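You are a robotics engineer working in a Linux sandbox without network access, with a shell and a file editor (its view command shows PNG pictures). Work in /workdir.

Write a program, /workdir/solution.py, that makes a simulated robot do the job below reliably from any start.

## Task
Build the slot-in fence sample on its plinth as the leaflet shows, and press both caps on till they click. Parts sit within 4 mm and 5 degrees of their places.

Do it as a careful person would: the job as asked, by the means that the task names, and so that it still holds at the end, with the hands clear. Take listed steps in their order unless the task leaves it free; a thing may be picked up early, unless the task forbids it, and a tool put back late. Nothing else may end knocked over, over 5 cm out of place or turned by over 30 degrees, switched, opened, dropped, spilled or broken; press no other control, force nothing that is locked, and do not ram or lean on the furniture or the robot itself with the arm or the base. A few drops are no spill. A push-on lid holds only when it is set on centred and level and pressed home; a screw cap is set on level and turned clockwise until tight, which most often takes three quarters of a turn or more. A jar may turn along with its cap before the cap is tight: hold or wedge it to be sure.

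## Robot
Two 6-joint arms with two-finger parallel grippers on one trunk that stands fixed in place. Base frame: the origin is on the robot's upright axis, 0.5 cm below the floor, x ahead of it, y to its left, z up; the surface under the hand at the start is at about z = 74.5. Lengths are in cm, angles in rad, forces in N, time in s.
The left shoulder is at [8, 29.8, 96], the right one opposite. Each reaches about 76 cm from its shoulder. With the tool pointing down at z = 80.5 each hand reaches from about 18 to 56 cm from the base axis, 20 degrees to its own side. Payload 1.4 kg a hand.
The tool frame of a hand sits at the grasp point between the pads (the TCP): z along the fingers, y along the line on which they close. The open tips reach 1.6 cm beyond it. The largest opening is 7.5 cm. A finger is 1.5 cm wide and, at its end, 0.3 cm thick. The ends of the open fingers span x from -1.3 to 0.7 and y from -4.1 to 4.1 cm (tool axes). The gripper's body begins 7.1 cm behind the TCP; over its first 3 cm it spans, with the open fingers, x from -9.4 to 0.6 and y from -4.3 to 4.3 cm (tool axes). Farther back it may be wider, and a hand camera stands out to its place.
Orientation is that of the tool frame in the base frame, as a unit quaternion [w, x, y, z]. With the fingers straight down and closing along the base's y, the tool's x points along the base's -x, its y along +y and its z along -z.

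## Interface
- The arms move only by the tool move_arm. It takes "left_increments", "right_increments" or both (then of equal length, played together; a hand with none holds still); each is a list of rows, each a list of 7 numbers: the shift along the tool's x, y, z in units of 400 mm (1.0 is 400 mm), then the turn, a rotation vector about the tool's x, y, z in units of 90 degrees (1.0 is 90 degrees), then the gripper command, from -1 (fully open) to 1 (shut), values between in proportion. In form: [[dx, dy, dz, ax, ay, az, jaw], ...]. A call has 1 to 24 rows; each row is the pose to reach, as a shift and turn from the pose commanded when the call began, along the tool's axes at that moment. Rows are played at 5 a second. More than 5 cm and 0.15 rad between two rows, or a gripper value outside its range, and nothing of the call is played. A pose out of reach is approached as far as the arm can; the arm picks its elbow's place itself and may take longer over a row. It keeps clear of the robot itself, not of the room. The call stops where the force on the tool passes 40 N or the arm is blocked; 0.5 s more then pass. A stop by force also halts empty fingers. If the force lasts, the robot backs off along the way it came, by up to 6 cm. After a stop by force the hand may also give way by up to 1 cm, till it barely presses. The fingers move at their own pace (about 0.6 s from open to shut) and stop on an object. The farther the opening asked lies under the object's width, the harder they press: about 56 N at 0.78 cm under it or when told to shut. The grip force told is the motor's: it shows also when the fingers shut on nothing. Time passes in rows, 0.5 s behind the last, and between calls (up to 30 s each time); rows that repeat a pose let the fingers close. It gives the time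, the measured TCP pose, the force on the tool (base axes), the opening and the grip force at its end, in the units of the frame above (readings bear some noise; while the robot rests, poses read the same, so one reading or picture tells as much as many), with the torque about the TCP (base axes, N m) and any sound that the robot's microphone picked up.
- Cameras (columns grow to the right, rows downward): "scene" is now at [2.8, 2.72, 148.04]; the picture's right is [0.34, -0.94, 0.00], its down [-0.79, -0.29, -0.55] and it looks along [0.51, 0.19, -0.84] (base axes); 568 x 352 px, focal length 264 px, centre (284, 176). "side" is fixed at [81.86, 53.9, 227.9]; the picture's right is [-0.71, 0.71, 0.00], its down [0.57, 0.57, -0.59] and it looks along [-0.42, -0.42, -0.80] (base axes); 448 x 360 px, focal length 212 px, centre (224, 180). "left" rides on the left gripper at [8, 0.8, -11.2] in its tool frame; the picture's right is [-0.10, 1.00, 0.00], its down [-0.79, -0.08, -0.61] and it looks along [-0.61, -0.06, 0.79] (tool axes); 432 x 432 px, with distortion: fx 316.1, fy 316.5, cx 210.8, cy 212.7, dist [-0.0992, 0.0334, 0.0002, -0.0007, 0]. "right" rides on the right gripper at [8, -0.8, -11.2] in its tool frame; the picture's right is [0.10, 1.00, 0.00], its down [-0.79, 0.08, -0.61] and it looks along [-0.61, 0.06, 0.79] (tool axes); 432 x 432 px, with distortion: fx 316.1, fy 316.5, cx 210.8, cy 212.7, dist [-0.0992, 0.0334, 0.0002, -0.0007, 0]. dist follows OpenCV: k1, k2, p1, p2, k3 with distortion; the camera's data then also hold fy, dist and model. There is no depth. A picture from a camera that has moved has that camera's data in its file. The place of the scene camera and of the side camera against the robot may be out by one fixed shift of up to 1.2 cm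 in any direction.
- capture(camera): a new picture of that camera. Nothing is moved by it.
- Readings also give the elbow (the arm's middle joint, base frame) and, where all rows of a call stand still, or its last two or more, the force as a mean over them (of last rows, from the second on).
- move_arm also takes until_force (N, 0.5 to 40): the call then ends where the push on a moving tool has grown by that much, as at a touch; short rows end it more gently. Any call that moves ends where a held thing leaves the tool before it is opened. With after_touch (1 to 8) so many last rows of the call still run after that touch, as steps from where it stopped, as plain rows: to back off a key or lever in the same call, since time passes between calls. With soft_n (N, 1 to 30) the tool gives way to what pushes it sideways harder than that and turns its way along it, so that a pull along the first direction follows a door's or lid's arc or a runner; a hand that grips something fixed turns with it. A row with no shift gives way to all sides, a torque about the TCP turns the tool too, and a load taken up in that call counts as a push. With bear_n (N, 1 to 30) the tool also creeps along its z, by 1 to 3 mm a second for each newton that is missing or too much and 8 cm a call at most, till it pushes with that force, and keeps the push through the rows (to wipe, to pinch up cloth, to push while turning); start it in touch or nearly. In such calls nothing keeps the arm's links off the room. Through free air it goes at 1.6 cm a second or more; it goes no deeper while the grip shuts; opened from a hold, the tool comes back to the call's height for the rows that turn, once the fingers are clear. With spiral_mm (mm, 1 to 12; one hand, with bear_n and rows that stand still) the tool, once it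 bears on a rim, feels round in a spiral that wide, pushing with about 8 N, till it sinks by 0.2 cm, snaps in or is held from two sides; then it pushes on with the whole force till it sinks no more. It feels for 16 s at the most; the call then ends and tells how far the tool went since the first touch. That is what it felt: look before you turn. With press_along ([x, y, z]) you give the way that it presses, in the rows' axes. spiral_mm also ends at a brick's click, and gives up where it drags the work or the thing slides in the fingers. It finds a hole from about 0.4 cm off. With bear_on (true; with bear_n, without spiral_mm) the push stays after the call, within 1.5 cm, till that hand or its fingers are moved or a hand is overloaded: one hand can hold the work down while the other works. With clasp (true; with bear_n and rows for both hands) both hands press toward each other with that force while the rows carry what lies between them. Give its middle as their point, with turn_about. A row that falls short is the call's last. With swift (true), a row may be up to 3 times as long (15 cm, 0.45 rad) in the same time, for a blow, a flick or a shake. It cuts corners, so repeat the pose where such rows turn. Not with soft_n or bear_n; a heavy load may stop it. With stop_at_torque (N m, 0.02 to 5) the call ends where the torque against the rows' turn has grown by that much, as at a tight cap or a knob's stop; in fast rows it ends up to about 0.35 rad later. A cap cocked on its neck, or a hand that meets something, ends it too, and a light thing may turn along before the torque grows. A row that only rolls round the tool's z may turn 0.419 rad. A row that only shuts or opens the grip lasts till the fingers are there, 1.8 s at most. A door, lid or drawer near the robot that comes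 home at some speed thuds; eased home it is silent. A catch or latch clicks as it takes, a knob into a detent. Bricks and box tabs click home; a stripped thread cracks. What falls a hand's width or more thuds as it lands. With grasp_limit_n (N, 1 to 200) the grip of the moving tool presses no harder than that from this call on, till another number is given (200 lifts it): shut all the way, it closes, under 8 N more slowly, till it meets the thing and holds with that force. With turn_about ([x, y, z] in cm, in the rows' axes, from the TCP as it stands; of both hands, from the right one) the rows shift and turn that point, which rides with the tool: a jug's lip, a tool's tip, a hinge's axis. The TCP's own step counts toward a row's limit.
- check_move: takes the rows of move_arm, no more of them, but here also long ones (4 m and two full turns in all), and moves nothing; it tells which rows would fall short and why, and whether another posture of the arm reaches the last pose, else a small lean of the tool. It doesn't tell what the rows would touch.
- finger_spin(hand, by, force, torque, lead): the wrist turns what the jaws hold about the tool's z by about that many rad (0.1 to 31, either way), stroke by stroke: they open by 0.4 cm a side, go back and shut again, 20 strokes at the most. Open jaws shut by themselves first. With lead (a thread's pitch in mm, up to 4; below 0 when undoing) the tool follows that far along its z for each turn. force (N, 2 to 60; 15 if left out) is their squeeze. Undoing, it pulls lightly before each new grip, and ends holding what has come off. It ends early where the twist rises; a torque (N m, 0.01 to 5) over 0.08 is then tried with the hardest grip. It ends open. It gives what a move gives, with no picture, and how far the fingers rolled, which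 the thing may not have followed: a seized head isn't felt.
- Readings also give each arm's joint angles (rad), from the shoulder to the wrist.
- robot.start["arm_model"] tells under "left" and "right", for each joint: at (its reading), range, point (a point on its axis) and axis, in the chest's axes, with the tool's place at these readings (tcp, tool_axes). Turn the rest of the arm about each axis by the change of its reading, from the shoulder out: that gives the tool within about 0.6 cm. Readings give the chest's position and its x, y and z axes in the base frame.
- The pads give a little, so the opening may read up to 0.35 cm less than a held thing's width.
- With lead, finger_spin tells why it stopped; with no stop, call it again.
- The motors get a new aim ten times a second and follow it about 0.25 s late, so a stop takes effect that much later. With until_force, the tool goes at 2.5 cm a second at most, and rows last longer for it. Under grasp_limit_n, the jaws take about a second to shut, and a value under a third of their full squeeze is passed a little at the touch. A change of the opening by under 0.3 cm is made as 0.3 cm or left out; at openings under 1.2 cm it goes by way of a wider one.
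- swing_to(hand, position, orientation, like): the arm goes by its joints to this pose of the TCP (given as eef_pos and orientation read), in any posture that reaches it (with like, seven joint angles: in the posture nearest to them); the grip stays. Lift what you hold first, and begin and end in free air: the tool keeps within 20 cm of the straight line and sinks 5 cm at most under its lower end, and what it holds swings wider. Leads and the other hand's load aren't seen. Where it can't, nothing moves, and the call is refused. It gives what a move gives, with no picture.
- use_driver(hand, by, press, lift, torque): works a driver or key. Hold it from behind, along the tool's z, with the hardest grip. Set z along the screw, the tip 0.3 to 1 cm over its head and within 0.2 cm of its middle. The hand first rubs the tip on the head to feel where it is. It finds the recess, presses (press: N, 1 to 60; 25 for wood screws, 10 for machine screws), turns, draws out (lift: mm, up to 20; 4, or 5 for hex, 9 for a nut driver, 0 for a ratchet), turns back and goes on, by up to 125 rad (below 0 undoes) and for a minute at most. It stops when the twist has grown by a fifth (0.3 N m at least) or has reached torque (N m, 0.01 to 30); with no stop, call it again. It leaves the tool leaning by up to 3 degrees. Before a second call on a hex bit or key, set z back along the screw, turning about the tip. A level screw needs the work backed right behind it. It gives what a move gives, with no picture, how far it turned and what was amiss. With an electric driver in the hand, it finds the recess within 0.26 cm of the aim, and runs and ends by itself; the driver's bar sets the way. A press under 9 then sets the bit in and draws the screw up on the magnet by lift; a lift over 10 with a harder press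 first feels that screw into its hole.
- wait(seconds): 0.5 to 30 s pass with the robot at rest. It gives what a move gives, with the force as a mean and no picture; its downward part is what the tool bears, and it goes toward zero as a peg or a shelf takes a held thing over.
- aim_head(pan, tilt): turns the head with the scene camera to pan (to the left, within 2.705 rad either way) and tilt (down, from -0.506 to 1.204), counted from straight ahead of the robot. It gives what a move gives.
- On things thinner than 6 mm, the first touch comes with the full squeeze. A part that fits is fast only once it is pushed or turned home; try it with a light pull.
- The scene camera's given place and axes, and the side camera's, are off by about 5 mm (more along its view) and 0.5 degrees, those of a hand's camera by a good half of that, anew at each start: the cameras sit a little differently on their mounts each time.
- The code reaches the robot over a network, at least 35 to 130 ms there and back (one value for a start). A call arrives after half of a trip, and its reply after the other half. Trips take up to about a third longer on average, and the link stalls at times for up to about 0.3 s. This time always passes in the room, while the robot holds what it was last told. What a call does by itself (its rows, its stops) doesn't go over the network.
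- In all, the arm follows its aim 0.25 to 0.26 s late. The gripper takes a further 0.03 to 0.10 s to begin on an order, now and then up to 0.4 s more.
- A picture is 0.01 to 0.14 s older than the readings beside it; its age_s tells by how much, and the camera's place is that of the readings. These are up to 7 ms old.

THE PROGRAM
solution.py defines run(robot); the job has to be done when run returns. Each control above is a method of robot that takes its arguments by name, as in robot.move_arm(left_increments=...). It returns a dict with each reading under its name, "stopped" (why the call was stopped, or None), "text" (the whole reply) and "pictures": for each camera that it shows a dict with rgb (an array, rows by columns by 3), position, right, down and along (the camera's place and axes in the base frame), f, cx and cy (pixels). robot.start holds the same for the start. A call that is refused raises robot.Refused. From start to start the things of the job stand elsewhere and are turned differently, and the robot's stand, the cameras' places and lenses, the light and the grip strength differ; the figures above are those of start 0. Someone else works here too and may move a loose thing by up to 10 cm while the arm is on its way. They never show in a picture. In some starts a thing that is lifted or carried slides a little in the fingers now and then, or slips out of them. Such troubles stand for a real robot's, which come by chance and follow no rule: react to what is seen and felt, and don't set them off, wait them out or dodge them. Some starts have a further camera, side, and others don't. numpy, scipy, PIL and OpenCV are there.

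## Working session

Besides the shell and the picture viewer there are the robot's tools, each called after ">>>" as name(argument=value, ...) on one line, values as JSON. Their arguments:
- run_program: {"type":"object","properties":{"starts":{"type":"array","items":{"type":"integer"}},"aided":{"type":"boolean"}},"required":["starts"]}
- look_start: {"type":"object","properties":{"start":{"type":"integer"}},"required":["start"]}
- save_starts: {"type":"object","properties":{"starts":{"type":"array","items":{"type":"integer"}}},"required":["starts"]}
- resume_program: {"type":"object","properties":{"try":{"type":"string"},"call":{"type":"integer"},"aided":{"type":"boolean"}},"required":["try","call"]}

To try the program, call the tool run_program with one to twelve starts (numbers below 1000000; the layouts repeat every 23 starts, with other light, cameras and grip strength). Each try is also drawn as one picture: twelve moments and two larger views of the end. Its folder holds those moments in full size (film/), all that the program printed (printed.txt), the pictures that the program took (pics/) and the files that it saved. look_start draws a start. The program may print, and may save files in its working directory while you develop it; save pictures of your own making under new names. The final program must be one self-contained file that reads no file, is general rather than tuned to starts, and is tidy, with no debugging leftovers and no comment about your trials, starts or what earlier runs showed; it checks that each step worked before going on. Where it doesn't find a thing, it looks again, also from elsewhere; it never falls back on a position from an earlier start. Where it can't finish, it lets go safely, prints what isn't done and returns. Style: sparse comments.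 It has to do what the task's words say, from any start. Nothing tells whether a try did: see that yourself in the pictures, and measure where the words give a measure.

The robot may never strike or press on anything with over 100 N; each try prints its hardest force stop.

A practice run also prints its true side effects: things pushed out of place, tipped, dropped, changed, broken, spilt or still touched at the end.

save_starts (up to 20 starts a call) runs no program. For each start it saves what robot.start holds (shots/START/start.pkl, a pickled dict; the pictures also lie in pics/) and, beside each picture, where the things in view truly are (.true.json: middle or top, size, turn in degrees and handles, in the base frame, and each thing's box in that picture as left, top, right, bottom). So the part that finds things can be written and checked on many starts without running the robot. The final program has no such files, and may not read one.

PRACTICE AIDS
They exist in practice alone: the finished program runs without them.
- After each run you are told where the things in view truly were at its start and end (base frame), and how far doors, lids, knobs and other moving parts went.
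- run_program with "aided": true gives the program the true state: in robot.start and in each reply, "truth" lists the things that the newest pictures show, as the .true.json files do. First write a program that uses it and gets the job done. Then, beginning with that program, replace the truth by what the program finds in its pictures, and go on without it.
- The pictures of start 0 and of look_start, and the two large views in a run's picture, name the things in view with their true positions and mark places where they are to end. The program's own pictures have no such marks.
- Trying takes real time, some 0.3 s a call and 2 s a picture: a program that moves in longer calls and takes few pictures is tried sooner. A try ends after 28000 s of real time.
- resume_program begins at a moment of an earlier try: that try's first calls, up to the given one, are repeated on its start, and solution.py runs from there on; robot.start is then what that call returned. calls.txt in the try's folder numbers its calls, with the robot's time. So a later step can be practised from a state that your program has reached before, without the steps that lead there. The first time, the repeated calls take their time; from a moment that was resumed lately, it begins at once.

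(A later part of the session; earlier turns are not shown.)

```bash
cd /workdir && cat src/c_sight.py
```

```text
# ---------------------------------------------------------------- seeing

EDGE_NOISE, EDGE_BIAS, MODEL_ERROR = .45, .3, .025
BINS = 12


def ramp(v, low, high):
    return np.clip((v - low) / (high - low), 0, 1).astype(np.float32)


def sample(image, u):
    u = np.float32(u).reshape(len(u), -1, 2)
    return cv2.remap(image, u[..., 0], u[..., 1], cv2.INTER_LINEAR, borderMode=cv2.BORDER_REPLICATE)


class View:
    """A picture, with the means to fit the parts' edges to it and so to correct the world."""

    def __init__(self, world, camera, picture):
        self.world, self.camera, self.rng = world, camera, np.random.default_rng(0)
        axes = np.c_[picture['right'], picture['down'], picture['along']]
        self.given = pose(picture['position'], Rotation.from_matrix(axes).as_matrix())
        self.f = np.array([picture['f'], picture.get('fy', picture['f'])])
        self.centre, self.dist = np.array([picture['cx'], picture['cy']]) - .5, picture.get('dist', (0, 0))
        self.rgb = np.float32(picture['rgb'])
        self.extent = np.array(self.rgb.shape[1::-1])
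        upper = self.rgb[:self.extent[1] * 2 // 3].reshape(-1, 3)
        light = upper.sum(1)
        white = np.median(upper[(light >= np.percentile(light, 55)) & (light <= np.percentile(light, 95))], 0)
        self.rgb *= 160 / np.maximum(white, 20)
        r, g, b = np.log(cv2.GaussianBlur(self.rgb, (0, 0), .7) + 12).transpose(2, 0, 1)
        level = np.exp((r + g + b) / 3) - 12
        orange, teal = ramp(r - b, .25, .5) * ramp(r - g, .05, .16), ramp(g - r, .12, .35)
        dark, grey = ramp(level, 95, 60), ramp(np.maximum(abs(r - b), abs(r - g)), .35, .2)
        self.like = {'larch': orange, 'cap': orange, 'teal': teal, 'post': dark * grey, 'fingers': dark,
                     'plinth': ramp(level, 120, 80), 'rail': grey * ramp(level, 35, 60)}
        self.slopes = None

    def eye(self, x=None):
        w = self.world
        if self.camera in SIDE:
            return w.frame(self.camera, x) @ w.mount[self.camera] @ twist(w.get((self.camera, 'camera'), x))
        d = w.get('scene', x)
        return shifted(self.given @ twist(d * [0, 0, 0, 1, 1, 1]), d[..., :3])

    def seen_as(self, thing, x=None):
        """Takes the part's nominal shape into the camera's frame."""
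        scale = np.ones(1) if thing.kind == 'fingers' else self.world.get('size', x)
        return inv(self.eye(x)) @ self.world.place(thing, x) @ pose(R=scale[..., None] * np.eye(3))

    def pixels(self, D, points):
        p = apply(D, points)
        xy = p[..., :2] / np.maximum(p[..., 2:], 1)
        r = (xy ** 2).sum(-1, keepdims=True).clip(max=1.5)
        return xy * (1 + self.dist[0] * r + self.dist[1] * r * r) * self.f + self.centre

    def screens(self, thing):
        """What may hide a part: (camera frame to its frame, its solids)."""
        w, eye = self.world, self.eye()
        if thing.kind == 'fingers':
            return []
        out = [(inv(self.seen_as(t)), t.shape.solids) for t in w.known() if t is not thing]
        return out + [(inv(T) @ eye, solids) for hand in SIDE for T, solids in arm_solids(w, hand, hand != self.camera)]

    def marks(self, thing, D, screens, step=5, most=40):
        """Points along the part's visible edges: edge index, place, pixel, normal (outward), whether on the outline."""
        E, solids, Di = thing.shape.edges, thing.shape.solids, inv(D)
        counts = (norm(self.pixels(D, E[:, 0]) - self.pixels(D, E[:, 1]), axis=1) / step).astype(int).clip(0, most)
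        e = np.repeat(np.arange(len(E)), counts)
        t = (np.arange(len(e)) - np.repeat(np.cumsum(counts) - counts, counts) + .5) / counts[e]
        points = E[e, 0] + t[:, None] * (E[e, 1] - E[e, 0])
        u, p = self.pixels(D, points), apply(D, points)
        ok = (u > 4).all(1) & (u < self.extent - 5).all(1) & (p[:, 2] > 4)
        ok[ok] = ~crossed(Di[:3, 3], points[ok], solids, .04)
        for T, others in screens:
            ok[ok] = ~crossed(T[:3, 3], apply(T, p[ok]), others, .04)
        e, points, u, p = e[ok], points[ok], u[ok], p[ok]
        n = unit(self.pixels(D, points + .01 * unit(E[e, 1] - E[e, 0])) - u)[:, ::-1] * [-1, 1]
        beside = np.c_[n, 0 * e] * p[:, 2:] * 1.2 / self.f[0]
        plus, minus = (crossed(Di[:3, 3], apply(Di, 3 * (p + s * beside)), solids) for s in (1, -1))
        return e, points, u, np.where((plus & ~minus)[:, None], -n, n), plus != minus

    def snap(self, thing, e, u, n, outline, reach):
        """The offset along each normal to the likeliest edge in the picture, and whether there is one."""
        d = np.arange(-int(reach.max()) - 3, int(reach.max()) + 4)
        line, along = u[:, None] + d[:, None] * n[:, None], n[:, None, ::-1] * [-1, 1]
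        colour = sum(sample(self.rgb, line + k * along) for k in (-1.5, 0, 1.5)) / 3
        g = norm(colour[:, 2:] - colour[:, :-2], axis=-1)
        before, peak, after = g[:, :-2], g[:, 1:-1], g[:, 2:]
        strength = peak / (colour[:, 2:-2].mean(-1) + 25)
        like = sample(self.like[thing.kind], line)
        inner, outer = like[:, :-4], like[:, 4:]
        fits = np.where(outline[:, None], inner * (1 - .6 * outer), np.maximum(inner, outer))
        fits = np.where(thing.shape.tinted[e, None], fits, 1)
        score = strength / (strength + .3) * (.1 + fits) * np.exp(-(d[2:-2] / reach[:, None]) ** 2)
        score *= (peak > before) & (peak >= after) & (strength > .12) & (fits > .15) & (abs(d[2:-2]) <= reach[:, None] + .5)
        best = np.arange(len(u)), score.argmax(1)
        fine = .5 * (before - after) / np.minimum(before - 2 * peak + after, -1e-6)
        return (d[2:-2] + fine)[best], score[best] > 0

    def evidence(self, thing, e, u, n, outline, radius):
        """How well the picture bears out these marks, for every shift of them up to a radius."""
        if self.slopes is None:
            log = np.log(cv2.GaussianBlur(self.rgb, (0, 0), .8) + 20)
            gx, gy = cv2.Sobel(log, -1, 1, 0) / 8, cv2.Sobel(log, -1, 0, 1) / 8
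            across = [norm(gx * np.cos(a) + gy * np.sin(a), axis=-1) for a in np.arange(BINS) * np.pi / BINS]
            clean = [np.float32(across[k] - 1.5 * across[k - BINS // 2]).clip(0) for k in range(BINS)]
            self.slopes = [cv2.GaussianBlur(m / (m + .04), (0, 0), 1.) for m in clean]

        def around(image, at):
            return cv2.getRectSubPix(image, (2 * radius + 1,) * 2, tuple(np.round(at)))

        like, total = self.like[thing.kind], 0
        for tinted, at, normal, rim in zip(thing.shape.tinted[e], u, n, outline):
            edge = around(self.slopes[int(round(heading(normal) * BINS / np.pi)) % BINS], at)
            if tinted and rim:
                inner = around(like, at - 2 * normal)
                edge = edge * (.3 + .7 * inner) + .5 * (inner - around(like, at + 3 * normal))
            total = total + edge
        return total / max(len(u), 1)

    def coarse(self, thing, L, screens):
        """Tries poses drawn from the belief, each at every shift; gives the state (in units of L) that matches best."""
        x0 = self.world.x
        e, points, u0, n, outline = self.marks(thing, self.seen_as(thing), screens)
        keep = slice(None, None, len(e) // 70 + 1)
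        e, points, u0, n, outline = e[keep], points[keep], u0[keep], n[keep], outline[keep]
        J = (self.pixels(self.seen_as(thing, x0 + 1e-3 * L.T), points) - u0) / 1e-3
        mean = J.mean(1)
        C = mean.T @ mean + np.eye(2)
        radius = int(min(3.5 * np.sqrt(C.diagonal().max()) + 2, 90))
        shifts = np.stack(np.meshgrid(*[np.arange(-radius, radius + 1)] * 2), -1)
        prior = .004 * ((shifts @ inv(C)) * shifts).sum(-1)
        best, z = -np.inf, np.zeros(len(x0))
        warp = np.sqrt(((J - mean[:, None]) ** 2).sum(0).mean())
        for spread in (1., .5, .25):
            for trial in z + spread * self.rng.normal(size=(int(np.clip(8 * warp, 2, 40)), len(z))) * (warp > .5):
                u = self.pixels(self.seen_as(thing, x0 + L @ (trial - mean @ inv(C) @ mean.T @ trial)), points)
                score = self.evidence(thing, e, u, n, outline, radius) - prior
                if score.max() > best:
                    best, z, goal = score.max(), trial, np.round(u) + shifts.reshape(-1, 2)[score.argmax()]
        A, z = J.reshape(len(x0), -1).T / np.sqrt(len(e) / 4), np.zeros(len(x0))
        for _ in range(4):
            miss = (goal - self.pixels(self.seen_as(thing, x0 + L @ z), points)).ravel() / np.sqrt(len(e) / 4)
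            z = z + np.linalg.solve(np.eye(len(z)) + A.T @ A, A.T @ miss - z)
        return z

    def fit(self, thing, need=.6, least=14):
        """Fits one part. True: found, and the world is corrected. False: not where it was thought. None: not in view."""
        w, screens = self.world, self.screens(thing)
        e, points, u, n, _ = self.marks(thing, self.seen_as(thing), screens)
        if len(e) < least:
            return None
        L = np.linalg.cholesky(w.P + 1e-14 * np.eye(len(w.x)))
        sigma = norm(self.pixels(self.seen_as(thing, w.x + 1e-3 * L.T), points) - u, axis=0).max() / 1e-3
        z = self.coarse(thing, L, screens) if sigma > 2.5 else np.zeros(len(w.x))
        for reach in np.minimum((7, 4, 2.5, 2), 2 + 3 * sigma):
            D = self.seen_as(thing, w.x + L @ z)
            e, points, u, n, outline = self.marks(thing, D, screens)
            if len(e) < least:
                return False
            offset, found = self.snap(thing, e, u, n, outline, np.full(len(e), reach))
            J = ((self.pixels(self.seen_as(thing, w.x + L @ z + 1e-3 * L.T), points) - u) * n).sum(-1).T / 1e-3
            goal, member = offset + J @ z, e == np.unique(e)[:, None]
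            bias = EDGE_BIAS ** 2 + (MODEL_ERROR * self.f[0] / np.median(apply(D, points)[:, 2])) ** 2
            for _ in range(4):
                weight = found / (1 + ((goal - J @ z) / (.3 * reach)) ** 2) ** (1 if reach > 3 else 2) / EDGE_NOISE ** 2
                both = np.c_[J, goal]
                sums = (member * weight) @ both
                H = (both.T * weight) @ both - (sums.T / (member @ weight + 1 / bias)) @ sums
                information = np.eye(len(z)) + H[:-1, :-1]
                z = np.linalg.solve(information, H[:-1, -1])
        agree = found & (abs(goal - J @ z) < .6 + 2 * np.sqrt(bias))
        telling = outline if outline.sum() >= least / 2 else np.ones(len(e), bool)
        self.last = dict(thing=thing, u=u, n=n, offset=goal - J @ z, agree=agree, found=found, e=e, z=z @ z, sigma=sigma,
                         support=agree[telling].mean(), points=points)
        if agree[telling].mean() < need or z @ z > 30:
            return False
        w.x, w.P = w.x + L @ z, L @ np.linalg.solve(information, L.T)
        return True


def arm_solids(world, hand, whole=True):
    F = frames(hand, world.posture(hand))
    solids = HAND_SOLIDS + [faces(finger_corners(world.opening[hand], side)) for side in (1, -1)]
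    if not whole:
        return [(F[6], solids)]
    return [(F[6], solids + [CAMERA_SOLID])] + [(F[k], [planes]) for k, planes in LINK_SOLIDS]
```

```bash
cd /workdir && cat src/d_motion.py
```

```text
# ---------------------------------------------------------------- moving

FRICTION = np.array([.005, .014, .012, .012, .009, .007])
DROOP = np.array([0., -.003, 0, 0, 0, 0])
LEVERS = np.array([1., 1., .8, .5, .4, .3])


class Trouble(Exception):
    """A step did not go as it should."""


def read_pose(reply, hand):
    w, x, y, z = reply[hand + '_orientation']
    return pose(reply[hand + '_eef_pos'], Rotation.from_quat([x, y, z, w]).as_matrix())


def in_steps(hand, postures, step, swing):
    """Fills in postures between the given ones, so that the tool moves and turns by no more than this in a step."""
    out = []
    for a, b in zip(postures, postures[1:]):
        for n in itertools.count(1):
            T = tool_at(hand, np.linspace(a, b, n + 1))
            moved, turned = gap(T[:-1], T[1:])
            if moved.max() <= step and turned.max() <= swing:
                break
        out += list(np.linspace(a, b, n + 1)[1:])
    return np.array(out)


class Space:
    """The room that one arm has among everything that is known."""

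    def __init__(self, world, hand, skip=(), load=None, width=None, fixtures=()):
        self.hand, self.table = hand, world.table
        self.balls = hand_balls(hand, world.opening[hand] if width is None else width)
        held = world.held(hand)
        load = load or held and (held, inv(world.frame(hand)) @ world.place(held))
        if load and load[0] not in skip:
            self.balls = np.r_[self.balls, part_balls(*load, world.size)]
        self.boxes = ROBOT_BOXES + list(fixtures)
        self.boxes += [box for t in world.known() if t not in (*skip, held, load and load[0]) for box in world.boxes(t)]
        other = OTHER[hand]
        self.other = arm_balls(other, world.posture(other), hand_balls(other, world.opening[other]))

    def clearance(self, q, with_other=True, floor=0.):
        centres, radii = arm_balls(self.hand, q, self.balls)
        d = centres[..., 2] - self.table + floor
        for T, half in self.boxes:
            d = np.minimum(d, box_distance(centres, T, half))
        if with_other:
            d = np.minimum(d, (norm(centres[..., None, :] - self.other[0], axis=-1) - self.other[1]).min(-1) - .5)
        return (d - radii).min(-1)

    def route(self, start, goal, margin, rng):
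        """Postures that lead from start to goal, found by growing a tree from either end; None if there are none."""
        ends = np.array([start, goal])
        allowed = self.clearance(ends) - .1

        def free(a, b):
            Q = np.linspace(a, b, 2 + int(norm((b - a) * LEVERS) / .025))
            need = np.minimum(margin, (allowed + 4 * norm((Q[:, None] - ends) * LEVERS, axis=-1)).min(1))
            solved, room = solve(self.hand, tool_at(self.hand, Q))
            return (self.clearance(Q) > need).all() and (room > 0).all() and abs(solved - Q).max() < .01

        def grow(tree, target, limit):
            way = min(tree, key=lambda way: norm((way[-1] - target) * LEVERS))
            q = way[-1] + (target - way[-1]) * min(1, limit / (norm((target - way[-1]) * LEVERS) + 1e-9))
            if free(way[-1], q):
                tree.append(way + [q])
                return tree[-1]

        if free(start, goal):
            return [start, goal]
        trees = [[start]], [[goal]]
        for k in range(900):
            target = ends[rng.integers(2)] + rng.normal(0, rng.choice([.15, .4, .8]), 6)
            near = grow(trees[k % 2], target.clip(LIMITS[:, 0] + .05, LIMITS[:, 1] - .05), .3)
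            far = near and grow(trees[1 - k % 2], near[-1], 9.)
            if far:
                way = (far + near[-2::-1]) if k % 2 else (near + far[-2::-1])
                short = way[:1]
                while len(way) > 1:
                    way = way[next(j for j in range(len(way) - 1, 0, -1) if j == 1 or free(way[0], way[j])):]
                    short.append(way[0])
                return short
        return None


def part_balls(thing, T, size):
    half = thing.shape.half * size
    radius = np.sort(half)[:2].mean() if thing.kind != 'cap' else half[2]
    centres = grid(*[np.linspace(-max(h - radius, 0), max(h - radius, 0), int(np.ceil(h / radius * 1.3 - .6))) for h in half])
    return np.c_[apply(T, centres), np.full(len(centres), radius * 1.15)]


class Body:
    """Moves the arms to true poses, allowing for their errors and for the friction in their joints."""

    def __init__(self, robot, world):
        self.robot, self.world, self.rng = robot, world, np.random.default_rng(0)
        self.take(robot.start)
        self.aim = dict(world.q)
        self.jaw = {hand: -1. for hand in SIDE}
        self.slack = {hand: np.array([DROOP - FRICTION, DROOP + FRICTION]) for hand in SIDE}

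    def take(self, reply):
        self.reply = reply
        for hand in SIDE:
            self.world.moved(hand, np.delete(reply[hand + '_joint angles'], 2))
            self.world.opening[hand] = reply[hand + '_opening']

    def play(self, hand, aims, **options):
        """Commands these postures row by row. False if the call was cut short."""
        for first in range(0, len(aims), 24):
            part = aims[first:first + 24]
            D = inv(tool_at(hand, self.aim[hand])) @ tool_at(hand, part)
            rows = np.c_[D[:, :3, 3] / 40, rotvec(D[:, :3, :3]) / QUARTER, np.full(len(D), self.jaw[hand])]
            self.take(self.robot.move_arm(**{hand + '_increments': rows.tolist()}, **options))
            self.aim[hand] = part[-1]
            if self.reply['stopped'] or any(hand + ' hand' in key for key in self.reply):
                self.aim[hand] = self.world.q[hand]
                return False
        return True

    def follow(self, hand, postures, free=True, **options):
        """Goes through true postures. Each joint is aimed beyond its goal by the slack that its friction takes up."""
        w, slack = self.world, self.slack[hand]
        began, at, aims = w.q[hand], w.posture(hand), [self.aim[hand]]
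        lag, way = self.aim[hand] - began, np.zeros(6)
        for q in postures:
            moving = abs(q - at) > .0007
            way, at = np.where(moving, np.sign(q - at), way), np.where(moving, q, at)
            error = w.joint_error(hand, at) + w.get((hand, 'backlash')) * np.where(way, way - w.way[hand], 0)
            aims.append(at - error + np.choose(way.astype(int) + 1, [slack[0], lag, slack[1]]))
        done = self.play(hand, in_steps(hand, aims + aims[-1:], 4.8, .14), **options)
        if done and free:
            lag, slid = self.aim[hand] - w.q[hand], (w.q[hand] - began) * way > .001
            for j in np.flatnonzero(way):
                side = int(way[j] > 0)
                if slid[j] or len(postures) > 2 or (lag[j] - slack[side, j]) * way[j] > 0:
                    slack[side, j] += np.clip(.7 * (lag[j] - slack[side, j]), -.006, .006)
        return done

    def line(self, hand, T, step=1.5, **options):
        start = self.world.frame(hand)
        far, turned = gap(start, T)
        Q, room = solve(hand, between(start, T, 1 + int(max(far / step, turned / .08))))
        if room.min() < -.005:
            raise Trouble('a straight move is out of reach')
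        return self.follow(hand, Q, **options)

    def settle(self, hand, T, within=.08, tries=5, **options):
        """Goes straight to a pose in free air, and corrects till it is there."""
        for _ in range(tries):
            far, turned = gap(self.world.frame(hand), T)
            if far < within and turned < within / 15:
                break
            if not self.line(hand, T, **options):
                raise Trouble('the arm met something')

    def travel(self, hand, goal, space, margin=2.5):
        way = space.route(self.world.posture(hand), goal, margin, self.rng)
        if way is None:
            raise Trouble('no free way')
        step = 2.5 if self.world.held(hand) else 4.
        legs = [in_steps(hand, leg, step, step / 32) for leg in zip(way, way[1:])]
        if not self.follow(hand, np.concatenate([np.r_[leg, leg[-1:]] for leg in legs])):
            raise Trouble('the arm met something on its way')

    def grip(self, hand, width, **options):
        self.jaw[hand] = float(np.clip(1 - 2 * width / FULL_OPEN, -1, 1))
        self.play(hand, np.array([self.aim[hand]] * 3), **options)
        return self.world.opening[hand]
```

```bash
cd /workdir && cat src/e_skill.py src/z_dev.py src/x1.py
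```

```text
# ---------------------------------------------------------------- looking, picking up and putting down

PARKED = {'left': np.array([-1.4, -.2, 1.7, 1.2, QUARTER, 0]), 'right': np.array([-1.1, -.2, 1.7, 1.2, QUARTER, 0])}
LYING_DOUBT = np.array([.25, .25, .01, .001, .001, .03])


class Worker:
    def __init__(self, robot):
        self.robot, self.rng = robot, np.random.default_rng(0)
        self.world = w = World(table=74.)
        self.body = Body(robot, w)
        for hand in SIDE:
            w.mount[hand] = inv(read_pose(robot.start, hand)) @ View(w, hand, robot.start['pictures'][hand]).given

    def picture(self, camera):
        return View(self.world, camera, self.robot.capture(camera=camera)['pictures'][camera])

    def look(self, camera, *things):
        """Takes a picture and fits the fence and these parts to it. Tells for each part what came of it."""
        w, view = self.world, self.picture(camera)
        for thing in [w.plinth] + [t for t in w.known('post') if t.on == 'plinth']:
            if thing not in things:
                view.fit(thing, least=30)
        return [view.fit(thing) for thing in things]

    def go(self, hand, T, margin=2.5, **space):
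        q, room = solve(hand, T) if np.ndim(T) == 2 else (T, 1)
        if room < 0:
            raise Trouble('out of reach')
        self.body.travel(hand, q, Space(self.world, hand, **space), margin)

    def park(self, *hands):
        for hand in hands:
            if norm(self.world.posture(hand) - PARKED[hand]) > .2:
                self.go(hand, PARKED[hand])

    def viewpoints(self, hand, points, side, distance, spread=.3, margin=2.5, bonus=None, own=()):
        """Postures from which the hand's camera sees the points, best first; `side` points from them to the camera."""
        w, rng, n = self.world, self.rng, 6000
        away = unit(unit(side) + spread * rng.normal(size=(n, 3)))
        far = distance * np.exp(.2 * rng.normal(size=n))
        R = tool_axes(heading(-away), np.arccos(away[:, 2]), rng.uniform(-np.pi, np.pi, n))
        R = R @ rot([0, .3, 0] + rng.normal(size=(n, 3)) * [.25, .1, 0])
        tool = pose(points.mean(0) + far[:, None] * away - R @ w.mount[hand][:3, 3], R)
        Q, room = solve(hand, tool)
        p = apply(inv(tool @ w.mount[hand]), points)
        across, down = (p[..., k] / np.maximum(p[..., 2], 1) for k in (0, 1))
        inside = (abs(across) < .58) & (down > -.58) & ((down < -.17) | (abs(across) < .17) & (down < .2))
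        score = 3 * inside.mean(1) - norm(away - unit(side), axis=1) / spread / 3 - abs(np.log(far / distance))
        score += bonus(Q) if bonus else -.1 * norm((Q - w.posture(hand)) * LEVERS, axis=1)
        order = [k for k in np.argsort(-score) if room[k] > .06][:300]
        order = [k for k, free in zip(order, Space(w, hand).clearance(Q[order]) > margin) if free][:40]
        screens = [(inv(w.place(t) @ pose(R=w.size * np.eye(3))), t.shape.solids) for t in w.known() if t not in own]
        screens += [(inv(T), solids) for T, solids in arm_solids(w, OTHER[hand])]
        for k in order:
            eye = apply(tool[k], w.mount[hand][:3, 3])
            hidden = np.any([crossed(apply(T, eye), apply(T, points), solids, .1) for T, solids in screens], 0)
            score[k] -= 3 * (hidden & inside[k]).mean()
        return Q[sorted(order, key=lambda k: -score[k])]

    def face(self, hand, points, side, distance, margin=2.5, **options):
        """Brings the hand's camera to where it sees the points."""
        for q in self.viewpoints(hand, points, side, distance, margin=margin, **options)[:4]:
            try:
                return self.go(hand, q, margin)
            except Trouble:
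                pass
        raise Trouble('no place to look from')

    def calibrate(self, hand):
        """Looks at the plinth from unlike postures, which tells the errors of the arm and of its camera."""
        w, used = self.world, []

        def unlike(Q):
            return min(len(used), 1) * .8 * norm(Q[:, None] - np.array(used or [Q[0]]), axis=-1).min(1).clip(max=1.3)

        for _ in range(11):
            points = apply(w.place(w.plinth), w.size * grid((-13, 0, 13), (-4, 4), [3]))
            side = unit(shoulder(hand) - points.mean(0)) + UP
            self.face(hand, points, side, 32, margin=3. if used else 5., spread=.6 if used else .2, bonus=unlike, own=[w.plinth])
            if self.look(hand, w.plinth)[0]:
                used.append(w.posture(hand))
            if len(used) == 7:
                return self.park(hand)
        raise Trouble('the plinth is not made out by the ' + hand + ' camera')

    def choose(self, thing, grips, costs, stations, width, hands=SIDE):
        """The best hand and grip with which the part can be taken and then brought through one of the series of poses."""
        w, options, T = self.world, [], self.world.place(thing)
        for hand in hands:
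            pick = T @ grips
            Q, room = solve(hand, np.array([pick, pick @ pose(-5 * UP), shifted(pick, 4 * UP)]))
            for series in stations:
                later, room_later = solve(hand, np.array(series)[:, None] @ grips)
                least = np.minimum(room.min(0), room_later.min(0))
                options += [(costs[k] - 5 * min(least[k], .25), hand, k, Q[:2, k], later[:, k]) for k in np.flatnonzero(least > .03)]
        best = np.inf, None, None
        for cost, hand, k, here, later in sorted(options, key=lambda option: option[0])[:250]:
            if cost < best[0]:
                space = Space(w, hand, skip=[thing], width=width)
                free = min(space.clearance(here, False, 1.).min(), space.clearance(later, False, 1.).min())
                if free > .25 and cost + max(1.2 - free, 0) < best[0]:
                    best = cost + max(1.2 - free, 0), hand, grips[k]
        return best[1:]

    def pick(self, thing, hand, grip, thickness, width, back=(13, 5)):
        """Closes in on a part in stages, looking at each, and grips it."""
        w, body = self.world, self.body
        body.grip(hand, FULL_OPEN)
        for stage, distance in enumerate(back):
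            T = w.place(thing) @ grip @ pose(-distance * UP)
            self.go(hand, T) if stage == 0 else body.line(hand, T)
            w.doubt(thing.slot, LYING_DOUBT)
            if not self.look(hand, thing)[0]:
                raise Trouble(f'the {thing.kind} is not where it was')
        if width < FULL_OPEN:
            body.grip(hand, width)
        T = w.place(thing) @ grip
        body.settle(hand, T @ pose(-(back[-1] - 1) * UP), .15)
        body.line(hand, T @ pose(-.6 * UP), 1.)
        body.settle(hand, T, .12, 3)
        at = inv(w.frame(hand)) @ w.place(thing)
        opening = body.grip(hand, 0)
        if not -.5 < opening - thickness < .25:
            raise Trouble(f'the grip missed the {thing.kind}')
        k = abs(at[1, :3]).argmax()
        at = pose(at[:3, 3] * [1, 0, 1], rot(np.cross(at[:3, k] * np.sign(at[1, k]), Y)) @ at[:3, :3])
        w.put(thing, hand, at, [.2, .08, .2, .01, .025, .01])


import pickle, copy, time, traceback
KIND={'fence plinth':'plinth','grooved post':'post','fence rail':'rail','larch slat':'larch','teal slat':'teal','pyramid cap':'cap'}
np.set_printoptions(precision=2,suppress=True,linewidth=220)
LOG=dict(looks=[],moves=[])
class Spy:
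    def __init__(s,robot): s.r=robot; s.start=robot.start; s.Refused=robot.Refused; s.n=0; s.truth=[]
    def __getattr__(s,name):
        def call(**kw):
            r=getattr(s.r,name)(**kw); s.n+=1
            if r.get('truth'): s.truth=r['truth']
            odd={k:v for k,v in r.items() if ' hand' in k or 'sound' in k or 'hear' in k}
            if r.get('stopped') or odd: print('   !',s.n,r.get('stopped'),odd)
            return r
        return call
_fit=View.fit
def fit(s,thing,**kw):
    s.last=None; ok=_fit(s,thing,**kw); a=s.last
    if a:
        s.fits.append((ok,{k:v for k,v in a.items() if k in('u','agree','found')})); s.notes.append('%s%s n%d s%.1f %.2f z%.0f'%(thing.kind,'' if ok else '!',len(a['u']),a['sigma'],a['support'],a['z']))
    return ok
View.fit=fit
_picture=Worker.picture
def picture(s,camera):
    pic=s.robot.capture(camera=camera)['pictures'][camera]; v=View(s.world,camera,pic); v.fits=[]; v.notes=[]
    LOG['looks'].append(dict(n=s.robot.n,cam=camera,pic={**pic,'rgb':cv2.imencode('.png',pic['rgb'])[1]},world=pickle.dumps(state(s.world)),fits=v.fits,notes=v.notes,truth=s.robot.truth))
    return v
Worker.picture=picture
def state(w): return dict(x=w.x,P=w.P.astype(np.float64),q=w.q,way=w.way,opening=w.opening,mount=w.mount,things=[{k:v for k,v in t.__dict__.items() if k!='shape'} for t in w.things])
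def restore(w,d):
    for k,v in d.items():
        if k!='things': setattr(w,k,v)
    for t,e in zip(w.things,d['things']): t.__dict__.update(e)
    return w
_look=Worker.look
def look(s,camera,*things):
    out=_look(s,camera,*things); print('  look',len(LOG['looks'])-1,'@',s.robot.n,camera[0],' | '.join(LOG['looks'][-1]['notes'])); return out
Worker.look=look
_play=Body.play
def play(s,hand,aims,**kw):
    q0=s.world.q[hand]; a0=s.aim[hand]; ok=_play(s,hand,aims,**kw)
    LOG['moves'].append(dict(n=s.robot.n,h=hand,q0=q0,a0=a0,aims=aims,q=s.world.q[hand],ok=ok,F=s.reply[hand+'_wrist_force'],slack=s.slack[hand].copy(),kw=kw,op=s.world.opening[hand]))
    return ok
Body.play=play
def save(job):
    pickle.dump(LOG,open('log.pkl','wb'))
def checkpoint(job,name):
    pickle.dump(dict(world=state(job.world),aim=job.body.aim,jaw=job.body.jaw,slack=job.body.slack,n=job.robot.n),open(name+'.pkl','wb')); print('CHECKPOINT',name,job.robot.n)
def from_truth(job):
    w=job.world; job.park('left','right'); job.picture('scene')
    for t in job.robot.truth:
        k=KIND.get(t['name'])
        if k: w.put_on_table([a for a in w.things if a.kind==k and not a.on][0],pose(t['centre'],turn(2,deg(t['yaw']))),.3,.02)
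    job.look('scene',w.plinth)
def off(job,thing,T):
    D=inv(T)@job.world.place(thing); return 'off mm %s deg %s'%(10*D[:3,3],np.degrees(rotvec(D[:3,:3])))
def truths(job,kind):
    return [(t['centre'],t['yaw'],t['tilt'],t['foot_top_z']) for t in job.robot.truth if KIND.get(t['name'])==kind]
def run(robot):
    job=Worker(Spy(robot))
    try: experiment(job)
    except Exception: traceback.print_exc(file=__import__('sys').stdout)
    save(job)
def post_grips(w):
    grips, costs = [], []
    for k, lean, down, deep in grid(range(4), deg([50, 60, 70, 80, 90]), (2.5, 4.5), (0, -1.)):
        if deep == 0 or k % 2 == 0:
            R = tool_axes(k * QUARTER, lean)
            grips.append(pose(turn(2, k * QUARTER) @ [deep, 0, 0] + (POST_LENGTH * w.size / 2 - down) * UP, R))
            costs.append(abs(lean - 1.2) * .3 - .3 * deep)
    return np.array(grips), np.array(costs)

def experiment(job):
    w,body=job.world,job.body
    from_truth(job)
    for h in SIDE: job.calibrate(h)
    print('size',w.size,'table',w.table); checkpoint(job,'cal')
    for sx in (-1,1):
        P=w.place(w.plinth); s=w.size
        post=min([t for t in w.known('post') if t.on=='table'],key=lambda t:-sx*(inv(P)@w.place(t))[0,3])
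        def seat(k=0,lift=0): return w.place(w.plinth)@pose(w.size*np.array([sx*SOCKET_X,0,SOCKET_FLOOR+POST_LENGTH/2])+lift*UP,turn(2,k*np.pi))
        hand,grip=job.choose(post,*post_grips(w),[[seat(k),seat(k,6)] for k in (0,1)],FULL_OPEN)
        print('post',hand,grip)
        job.pick(post,hand,grip,4*s,FULL_OPEN,back=(12,6))
        print('opening',w.opening[hand],body.reply[hand+'_grasp_force'])
        body.line(hand,shifted(w.frame(hand),5*UP))
        job.look(hand,post); print(truths(job,'post'),body.reply[hand+'_wrist_force'])
        def tool(T): return T@inv(w.place(post))@w.frame(hand)
        k=max((0,1),key=lambda k:solve(hand,tool(seat(k)))[1])
        job.go(hand,tool(seat(k,6)),1.5)
        body.settle(hand,tool(seat(k,4.5)))
        eye=OTHER[hand]
        for side in ([-sx*1,-.4,.5],[-sx*.1,-1,.5]):
            pts=apply(seat(),grid((-2,2),(-2,2),(-10,-6,0)))
            job.face(eye,pts,w.place(w.plinth)[:3,:3]@side,22,own=[post,w.plinth])
            job.look(eye,post); print(off(job,post,seat(k,4.5)),truths(job,'post'),seat(k,4.5)[:3,3])
        for lift in (4.,3.7,3.5):
            body.settle(hand,tool(seat(k,lift)),.05)
            job.look(eye,post); print(lift,off(job,post,seat(k,lift)),truths(job,'post'),body.reply[hand+'_wrist_force'])
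        checkpoint(job,'hover%d'%sx)
        for lift in (3.,2.5,1.5,.5,0,-.3,-.6):
            body.line(hand,tool(seat(k,lift)),.5,free=False)
            job.look(eye,post); print(lift,off(job,post,seat(k,lift)),truths(job,'post'),body.reply[hand+'_wrist_force'])
            if (inv(seat(k,lift))@w.place(post))[2,3]>.7: break
        body.grip(hand,FULL_OPEN)
        w.put(post,'plinth',pose(R=turn(2,k*np.pi)),[.15,.15,.15,.015,.015,.02],[sx*SOCKET_X,0,SOCKET_FLOOR+POST_LENGTH/2])
        body.line(hand,w.frame(hand)@pose(-8*UP))
        job.look(eye,post); job.look(hand,post); print(off(job,post,seat(k)),truths(job,'post'),truths(job,'plinth'))
        job.park(eye,hand)
    checkpoint(job,'posts')
```

View /workdir/start0/pics/000_scene.png

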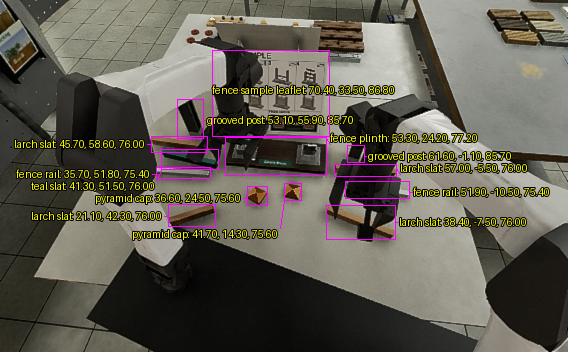

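```bash
cd /workdir && ls runs/008_start0 runs/007_start0 v pics shots/0 shots/0/pics | head -80; cat tools/lib.py tools/show.py tools/moves.py tools/stats.py; cat shots/0/pics/*scene*.true.json | head -80
```

```text
pics:

runs/007_start0:
calls.txt
film.png
log.pkl
printed.txt
solution.py

runs/008_start0:
cal.pkl
calls.txt
film.png
hover-1.pkl
hover1.pkl
log.pkl
posts.pkl
printed.txt
solution.py

shots/0:
pics
start.pkl

shots/0/pics:
000_left.json
000_left.png
000_left.true.json
000_right.json
000_right.png
000_right.true.json
000_scene.json
000_scene.png
000_scene.true.json
000_side.json
000_side.png
000_side.true.json

v:
a.png
b.png
m.png
import glob,pickle,os,sys,time
_src=''.join(open(f).read() for f in sorted(glob.glob('/workdir/src/[a-f]_*.py')))
open('/tmp/fence.py','w').write(_src); sys.path.insert(0,'/tmp')
from fence import *
np.set_printoptions(precision=3,suppress=True,linewidth=220)
KIND={'fence plinth':'plinth','grooved post':'post','fence rail':'rail','larch slat':'larch','teal slat':'teal','pyramid cap':'cap'}
def meas(r,h):
    w,x,y,z=r[h+'_orientation']; return pose(r[h+'_eef_pos'],Rotation.from_quat([x,y,z,w]).as_matrix())
def take(w,r):
    for h in SIDE: w.moved(h,np.delete(np.array(r[h+'_joint angles']),2)); w.opening[h]=r[h+'_opening']
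def decode(p): return {**p,'rgb':cv2.imdecode(p['rgb'],1)} if p['rgb'].ndim<3 else p
def canvas(v,sc=2): return cv2.resize((255*(v.rgb[...,::-1].clip(0,255)/255)**.7).astype(np.uint8),None,fx=sc,fy=sc,interpolation=cv2.INTER_CUBIC)
def dots(im,l,ok,sc=2):
    for p,a,f in zip(l['u'],l['agree'],l['found']): cv2.circle(im,tuple(np.round((p+.5)*sc-.5).astype(int)),0,((0,255,0) if ok else (255,200,0)) if a else (0,0,255) if f else (255,0,255),2)
def sheet(ims,cols,out='/workdir/v/a.png'):
    h=max(i.shape[0] for i in ims);w=max(i.shape[1] for i in ims); M=np.zeros((-(-len(ims)//cols)*h,cols*w,3),np.uint8)
    for k,i in enumerate(ims): M[k//cols*h:k//cols*h+i.shape[0],k%cols*w:k%cols*w+i.shape[1]]=i
    cv2.imwrite(out,M)
from lib import *
# show.py run cols scale rows(0=all) looks...
L=pickle.load(open(f'/workdir/runs/{sys.argv[1]}/log.pkl','rb'))['looks']; sc=float(sys.argv[3]); ims=[]
for k in sys.argv[5:]:
    l=L[int(k)]; im=cv2.imdecode(l['pic']['rgb'],1)[...,::-1]; im=cv2.resize((255*(im/255)**.7).astype(np.uint8),None,fx=sc,fy=sc,interpolation=cv2.INTER_CUBIC)
    if not os.environ.get('RAW'):
        for ok,a in l['fits']: dots(im,a,ok,sc)
    cv2.putText(im,k+l['cam'][0],(3,16),0,.6,(0,255,255),2); ims.append(im[:int(int(sys.argv[4])*sc) or None])
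sheet(ims,int(sys.argv[2]))
from lib import *
M=pickle.load(open(f'/workdir/runs/{sys.argv[1]}/log.pkl','rb'))['moves']; a,b=int(sys.argv[2]),int(sys.argv[3]); hand=sys.argv[4]
f=lambda v:' '.join('%5.0f'%x for x in np.clip(1000*v,-999,9999))
for m in M:
    if a<=m['n']<=b and m['h']==hand:
        F=frames(hand,m['q']); s=SIDE[hand]; axes=[sg*T[:3,k] for T,k,sg in zip(F,(2,1,1,1,0,2),(-s,1,1,1,-s,-s))]
        tau=np.array([ax@np.cross(F[6][:3,3]-T[:3,3],-UP)/100 for ax,T in zip(axes,F)])
        print('%3d r%2d'%(m['n'],len(m['aims'])),'daim',f(m['aims'][-1]-m['a0']),'| dq',f(m['q']-m['q0']),'| lag',f(m['aims'][-1]-m['q']),'| arm',' '.join('%.2f'%t for t in tau[1:]),m['F'],'%.1f'%m['op'])
import json,glob,pickle,numpy as np
def truth(i):
    seen={}
    for c in ['scene','side','left','right']:
        try: t=json.load(open(f'shots/{i}/pics/000_{c}.true.json'))
        except: continue
        for th in t['things']:
            seen[(th['name'],tuple(th['centre']))]=th
    return list(seen.values())
if __name__=='__main__':
  for i in range(25):
    s=pickle.load(open(f'shots/{i}/start.pkl','rb'))
    T=truth(i)
    print('==',i,list(s['pictures']),s['left_eef_pos'],s['right_eef_pos'],s['chest position'],s['pictures']['scene']['f'],s['pictures']['scene']['position'],s['pictures']['left']['f'])
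    print('   '+' | '.join(f"{t['name'].split()[-1] if 'slat' not in t['name'] else t['name'].split()[0]} {t['centre'][0]:.0f},{t['centre'][1]:.0f} y{t['yaw']:.0f}"+(f" T{t['tilt']}" if t['tilt'] else '') for t in sorted(T,key=lambda t:t['name'])))
    print('   ',{t['name'].split()[-1]:t['size'] for t in T}, T[0]['foot_top_z'])
{"time_s": 0.0, "things": [{"name": "fence plinth", "centre": [53.3, 24.2, 77.2], "size": [33.5, 11.8, 5.4], "yaw": -76.0, "tilt": 0, "foot_top_z": [74.5, 79.9], "box": [225, 137, 326, 175]}, {"name": "grooved post", "centre": [53.1, 55.9, 85.7], "size": [3.9, 3.9, 22.4], "yaw": -74.0, "tilt": 0, "foot_top_z": [74.5, 96.9], "box": [177, 99, 203, 138]}, {"name": "grooved post", "centre": [61.6, -1.1, 85.7], "size": [3.9, 3.9, 22.4], "yaw": -93.0, "tilt": 0, "foot_top_z": [74.5, 96.9], "box": [347, 145, 364, 162]}, {"name": "fence rail", "centre": [35.7, 51.8, 75.4], "size": [19.6, 1.8, 1.8], "yaw": -75.0, "tilt": 0, "foot_top_z": [74.5, 76.3], "box": [156, 167, 210, 178]}, {"name": "larch slat", "centre": [38.4, -7.5, 76.0], "size": [19.6, 1.8, 3.0], "yaw": -94.0, "tilt": 0, "foot_top_z": [74.5, 77.5], "box": [326, 205, 395, 239]}, {"name": "larch slat", "centre": [21.1, 42.3, 76.0], "size": [19.6, 1.8, 3.0], "yaw": -49.0, "tilt": 0, "foot_top_z": [74.5, 77.5], "box": [168, 204, 215, 226]}, {"name": "larch slat", "centre": [57.0, -5.5, 76.0], "size": [19.6, 1.8, 3.0], "yaw": -76.0, "tilt": 0, "foot_top_z": [74.5, 77.5], "box": [334, 164, 396, 176]}, {"name": "teal slat", "centre": [41.3, 51.5, 76.0], "size": [19.6, 1.8, 3.0], "yaw": -85.0, "tilt": 0, "foot_top_z": [74.5, 77.5], "box": [161, 149, 218, 169]}, {"name": "larch slat", "centre": [45.7, 58.6, 76.0], "size": [19.6, 1.8, 3.0], "yaw": -79.0, "tilt": 0, "foot_top_z": [74.5, 77.5], "box": [151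, 136, 207, 152]}, {"name": "fence rail", "centre": [51.9, -10.5, 75.4], "size": [19.6, 1.8, 1.8], "yaw": -83.0, "tilt": 0, "foot_top_z": [74.5, 76.3], "box": [345, 181, 409, 198]}, {"name": "pyramid cap", "centre": [36.6, 24.5, 75.6], "size": [4.6, 4.6, 2.2], "yaw": -101.0, "tilt": 0, "foot_top_z": [74.5, 76.7], "box": [247, 186, 267, 205]}, {"name": "pyramid cap", "centre": [41.7, 14.3, 75.6], "size": [4.6, 4.6, 2.2], "yaw": -83.0, "tilt": 0, "foot_top_z": [74.5, 76.7], "box": [284, 183, 301, 200]}, {"name": "fence sample leaflet", "centre": [70.4, 33.5, 86.8], "size": [38.9, 17.8, 24.6], "yaw": -73.0, "tilt": 0, "foot_top_z": [74.5, 99.1], "box": [212, 50, 329, 136]}]}
```

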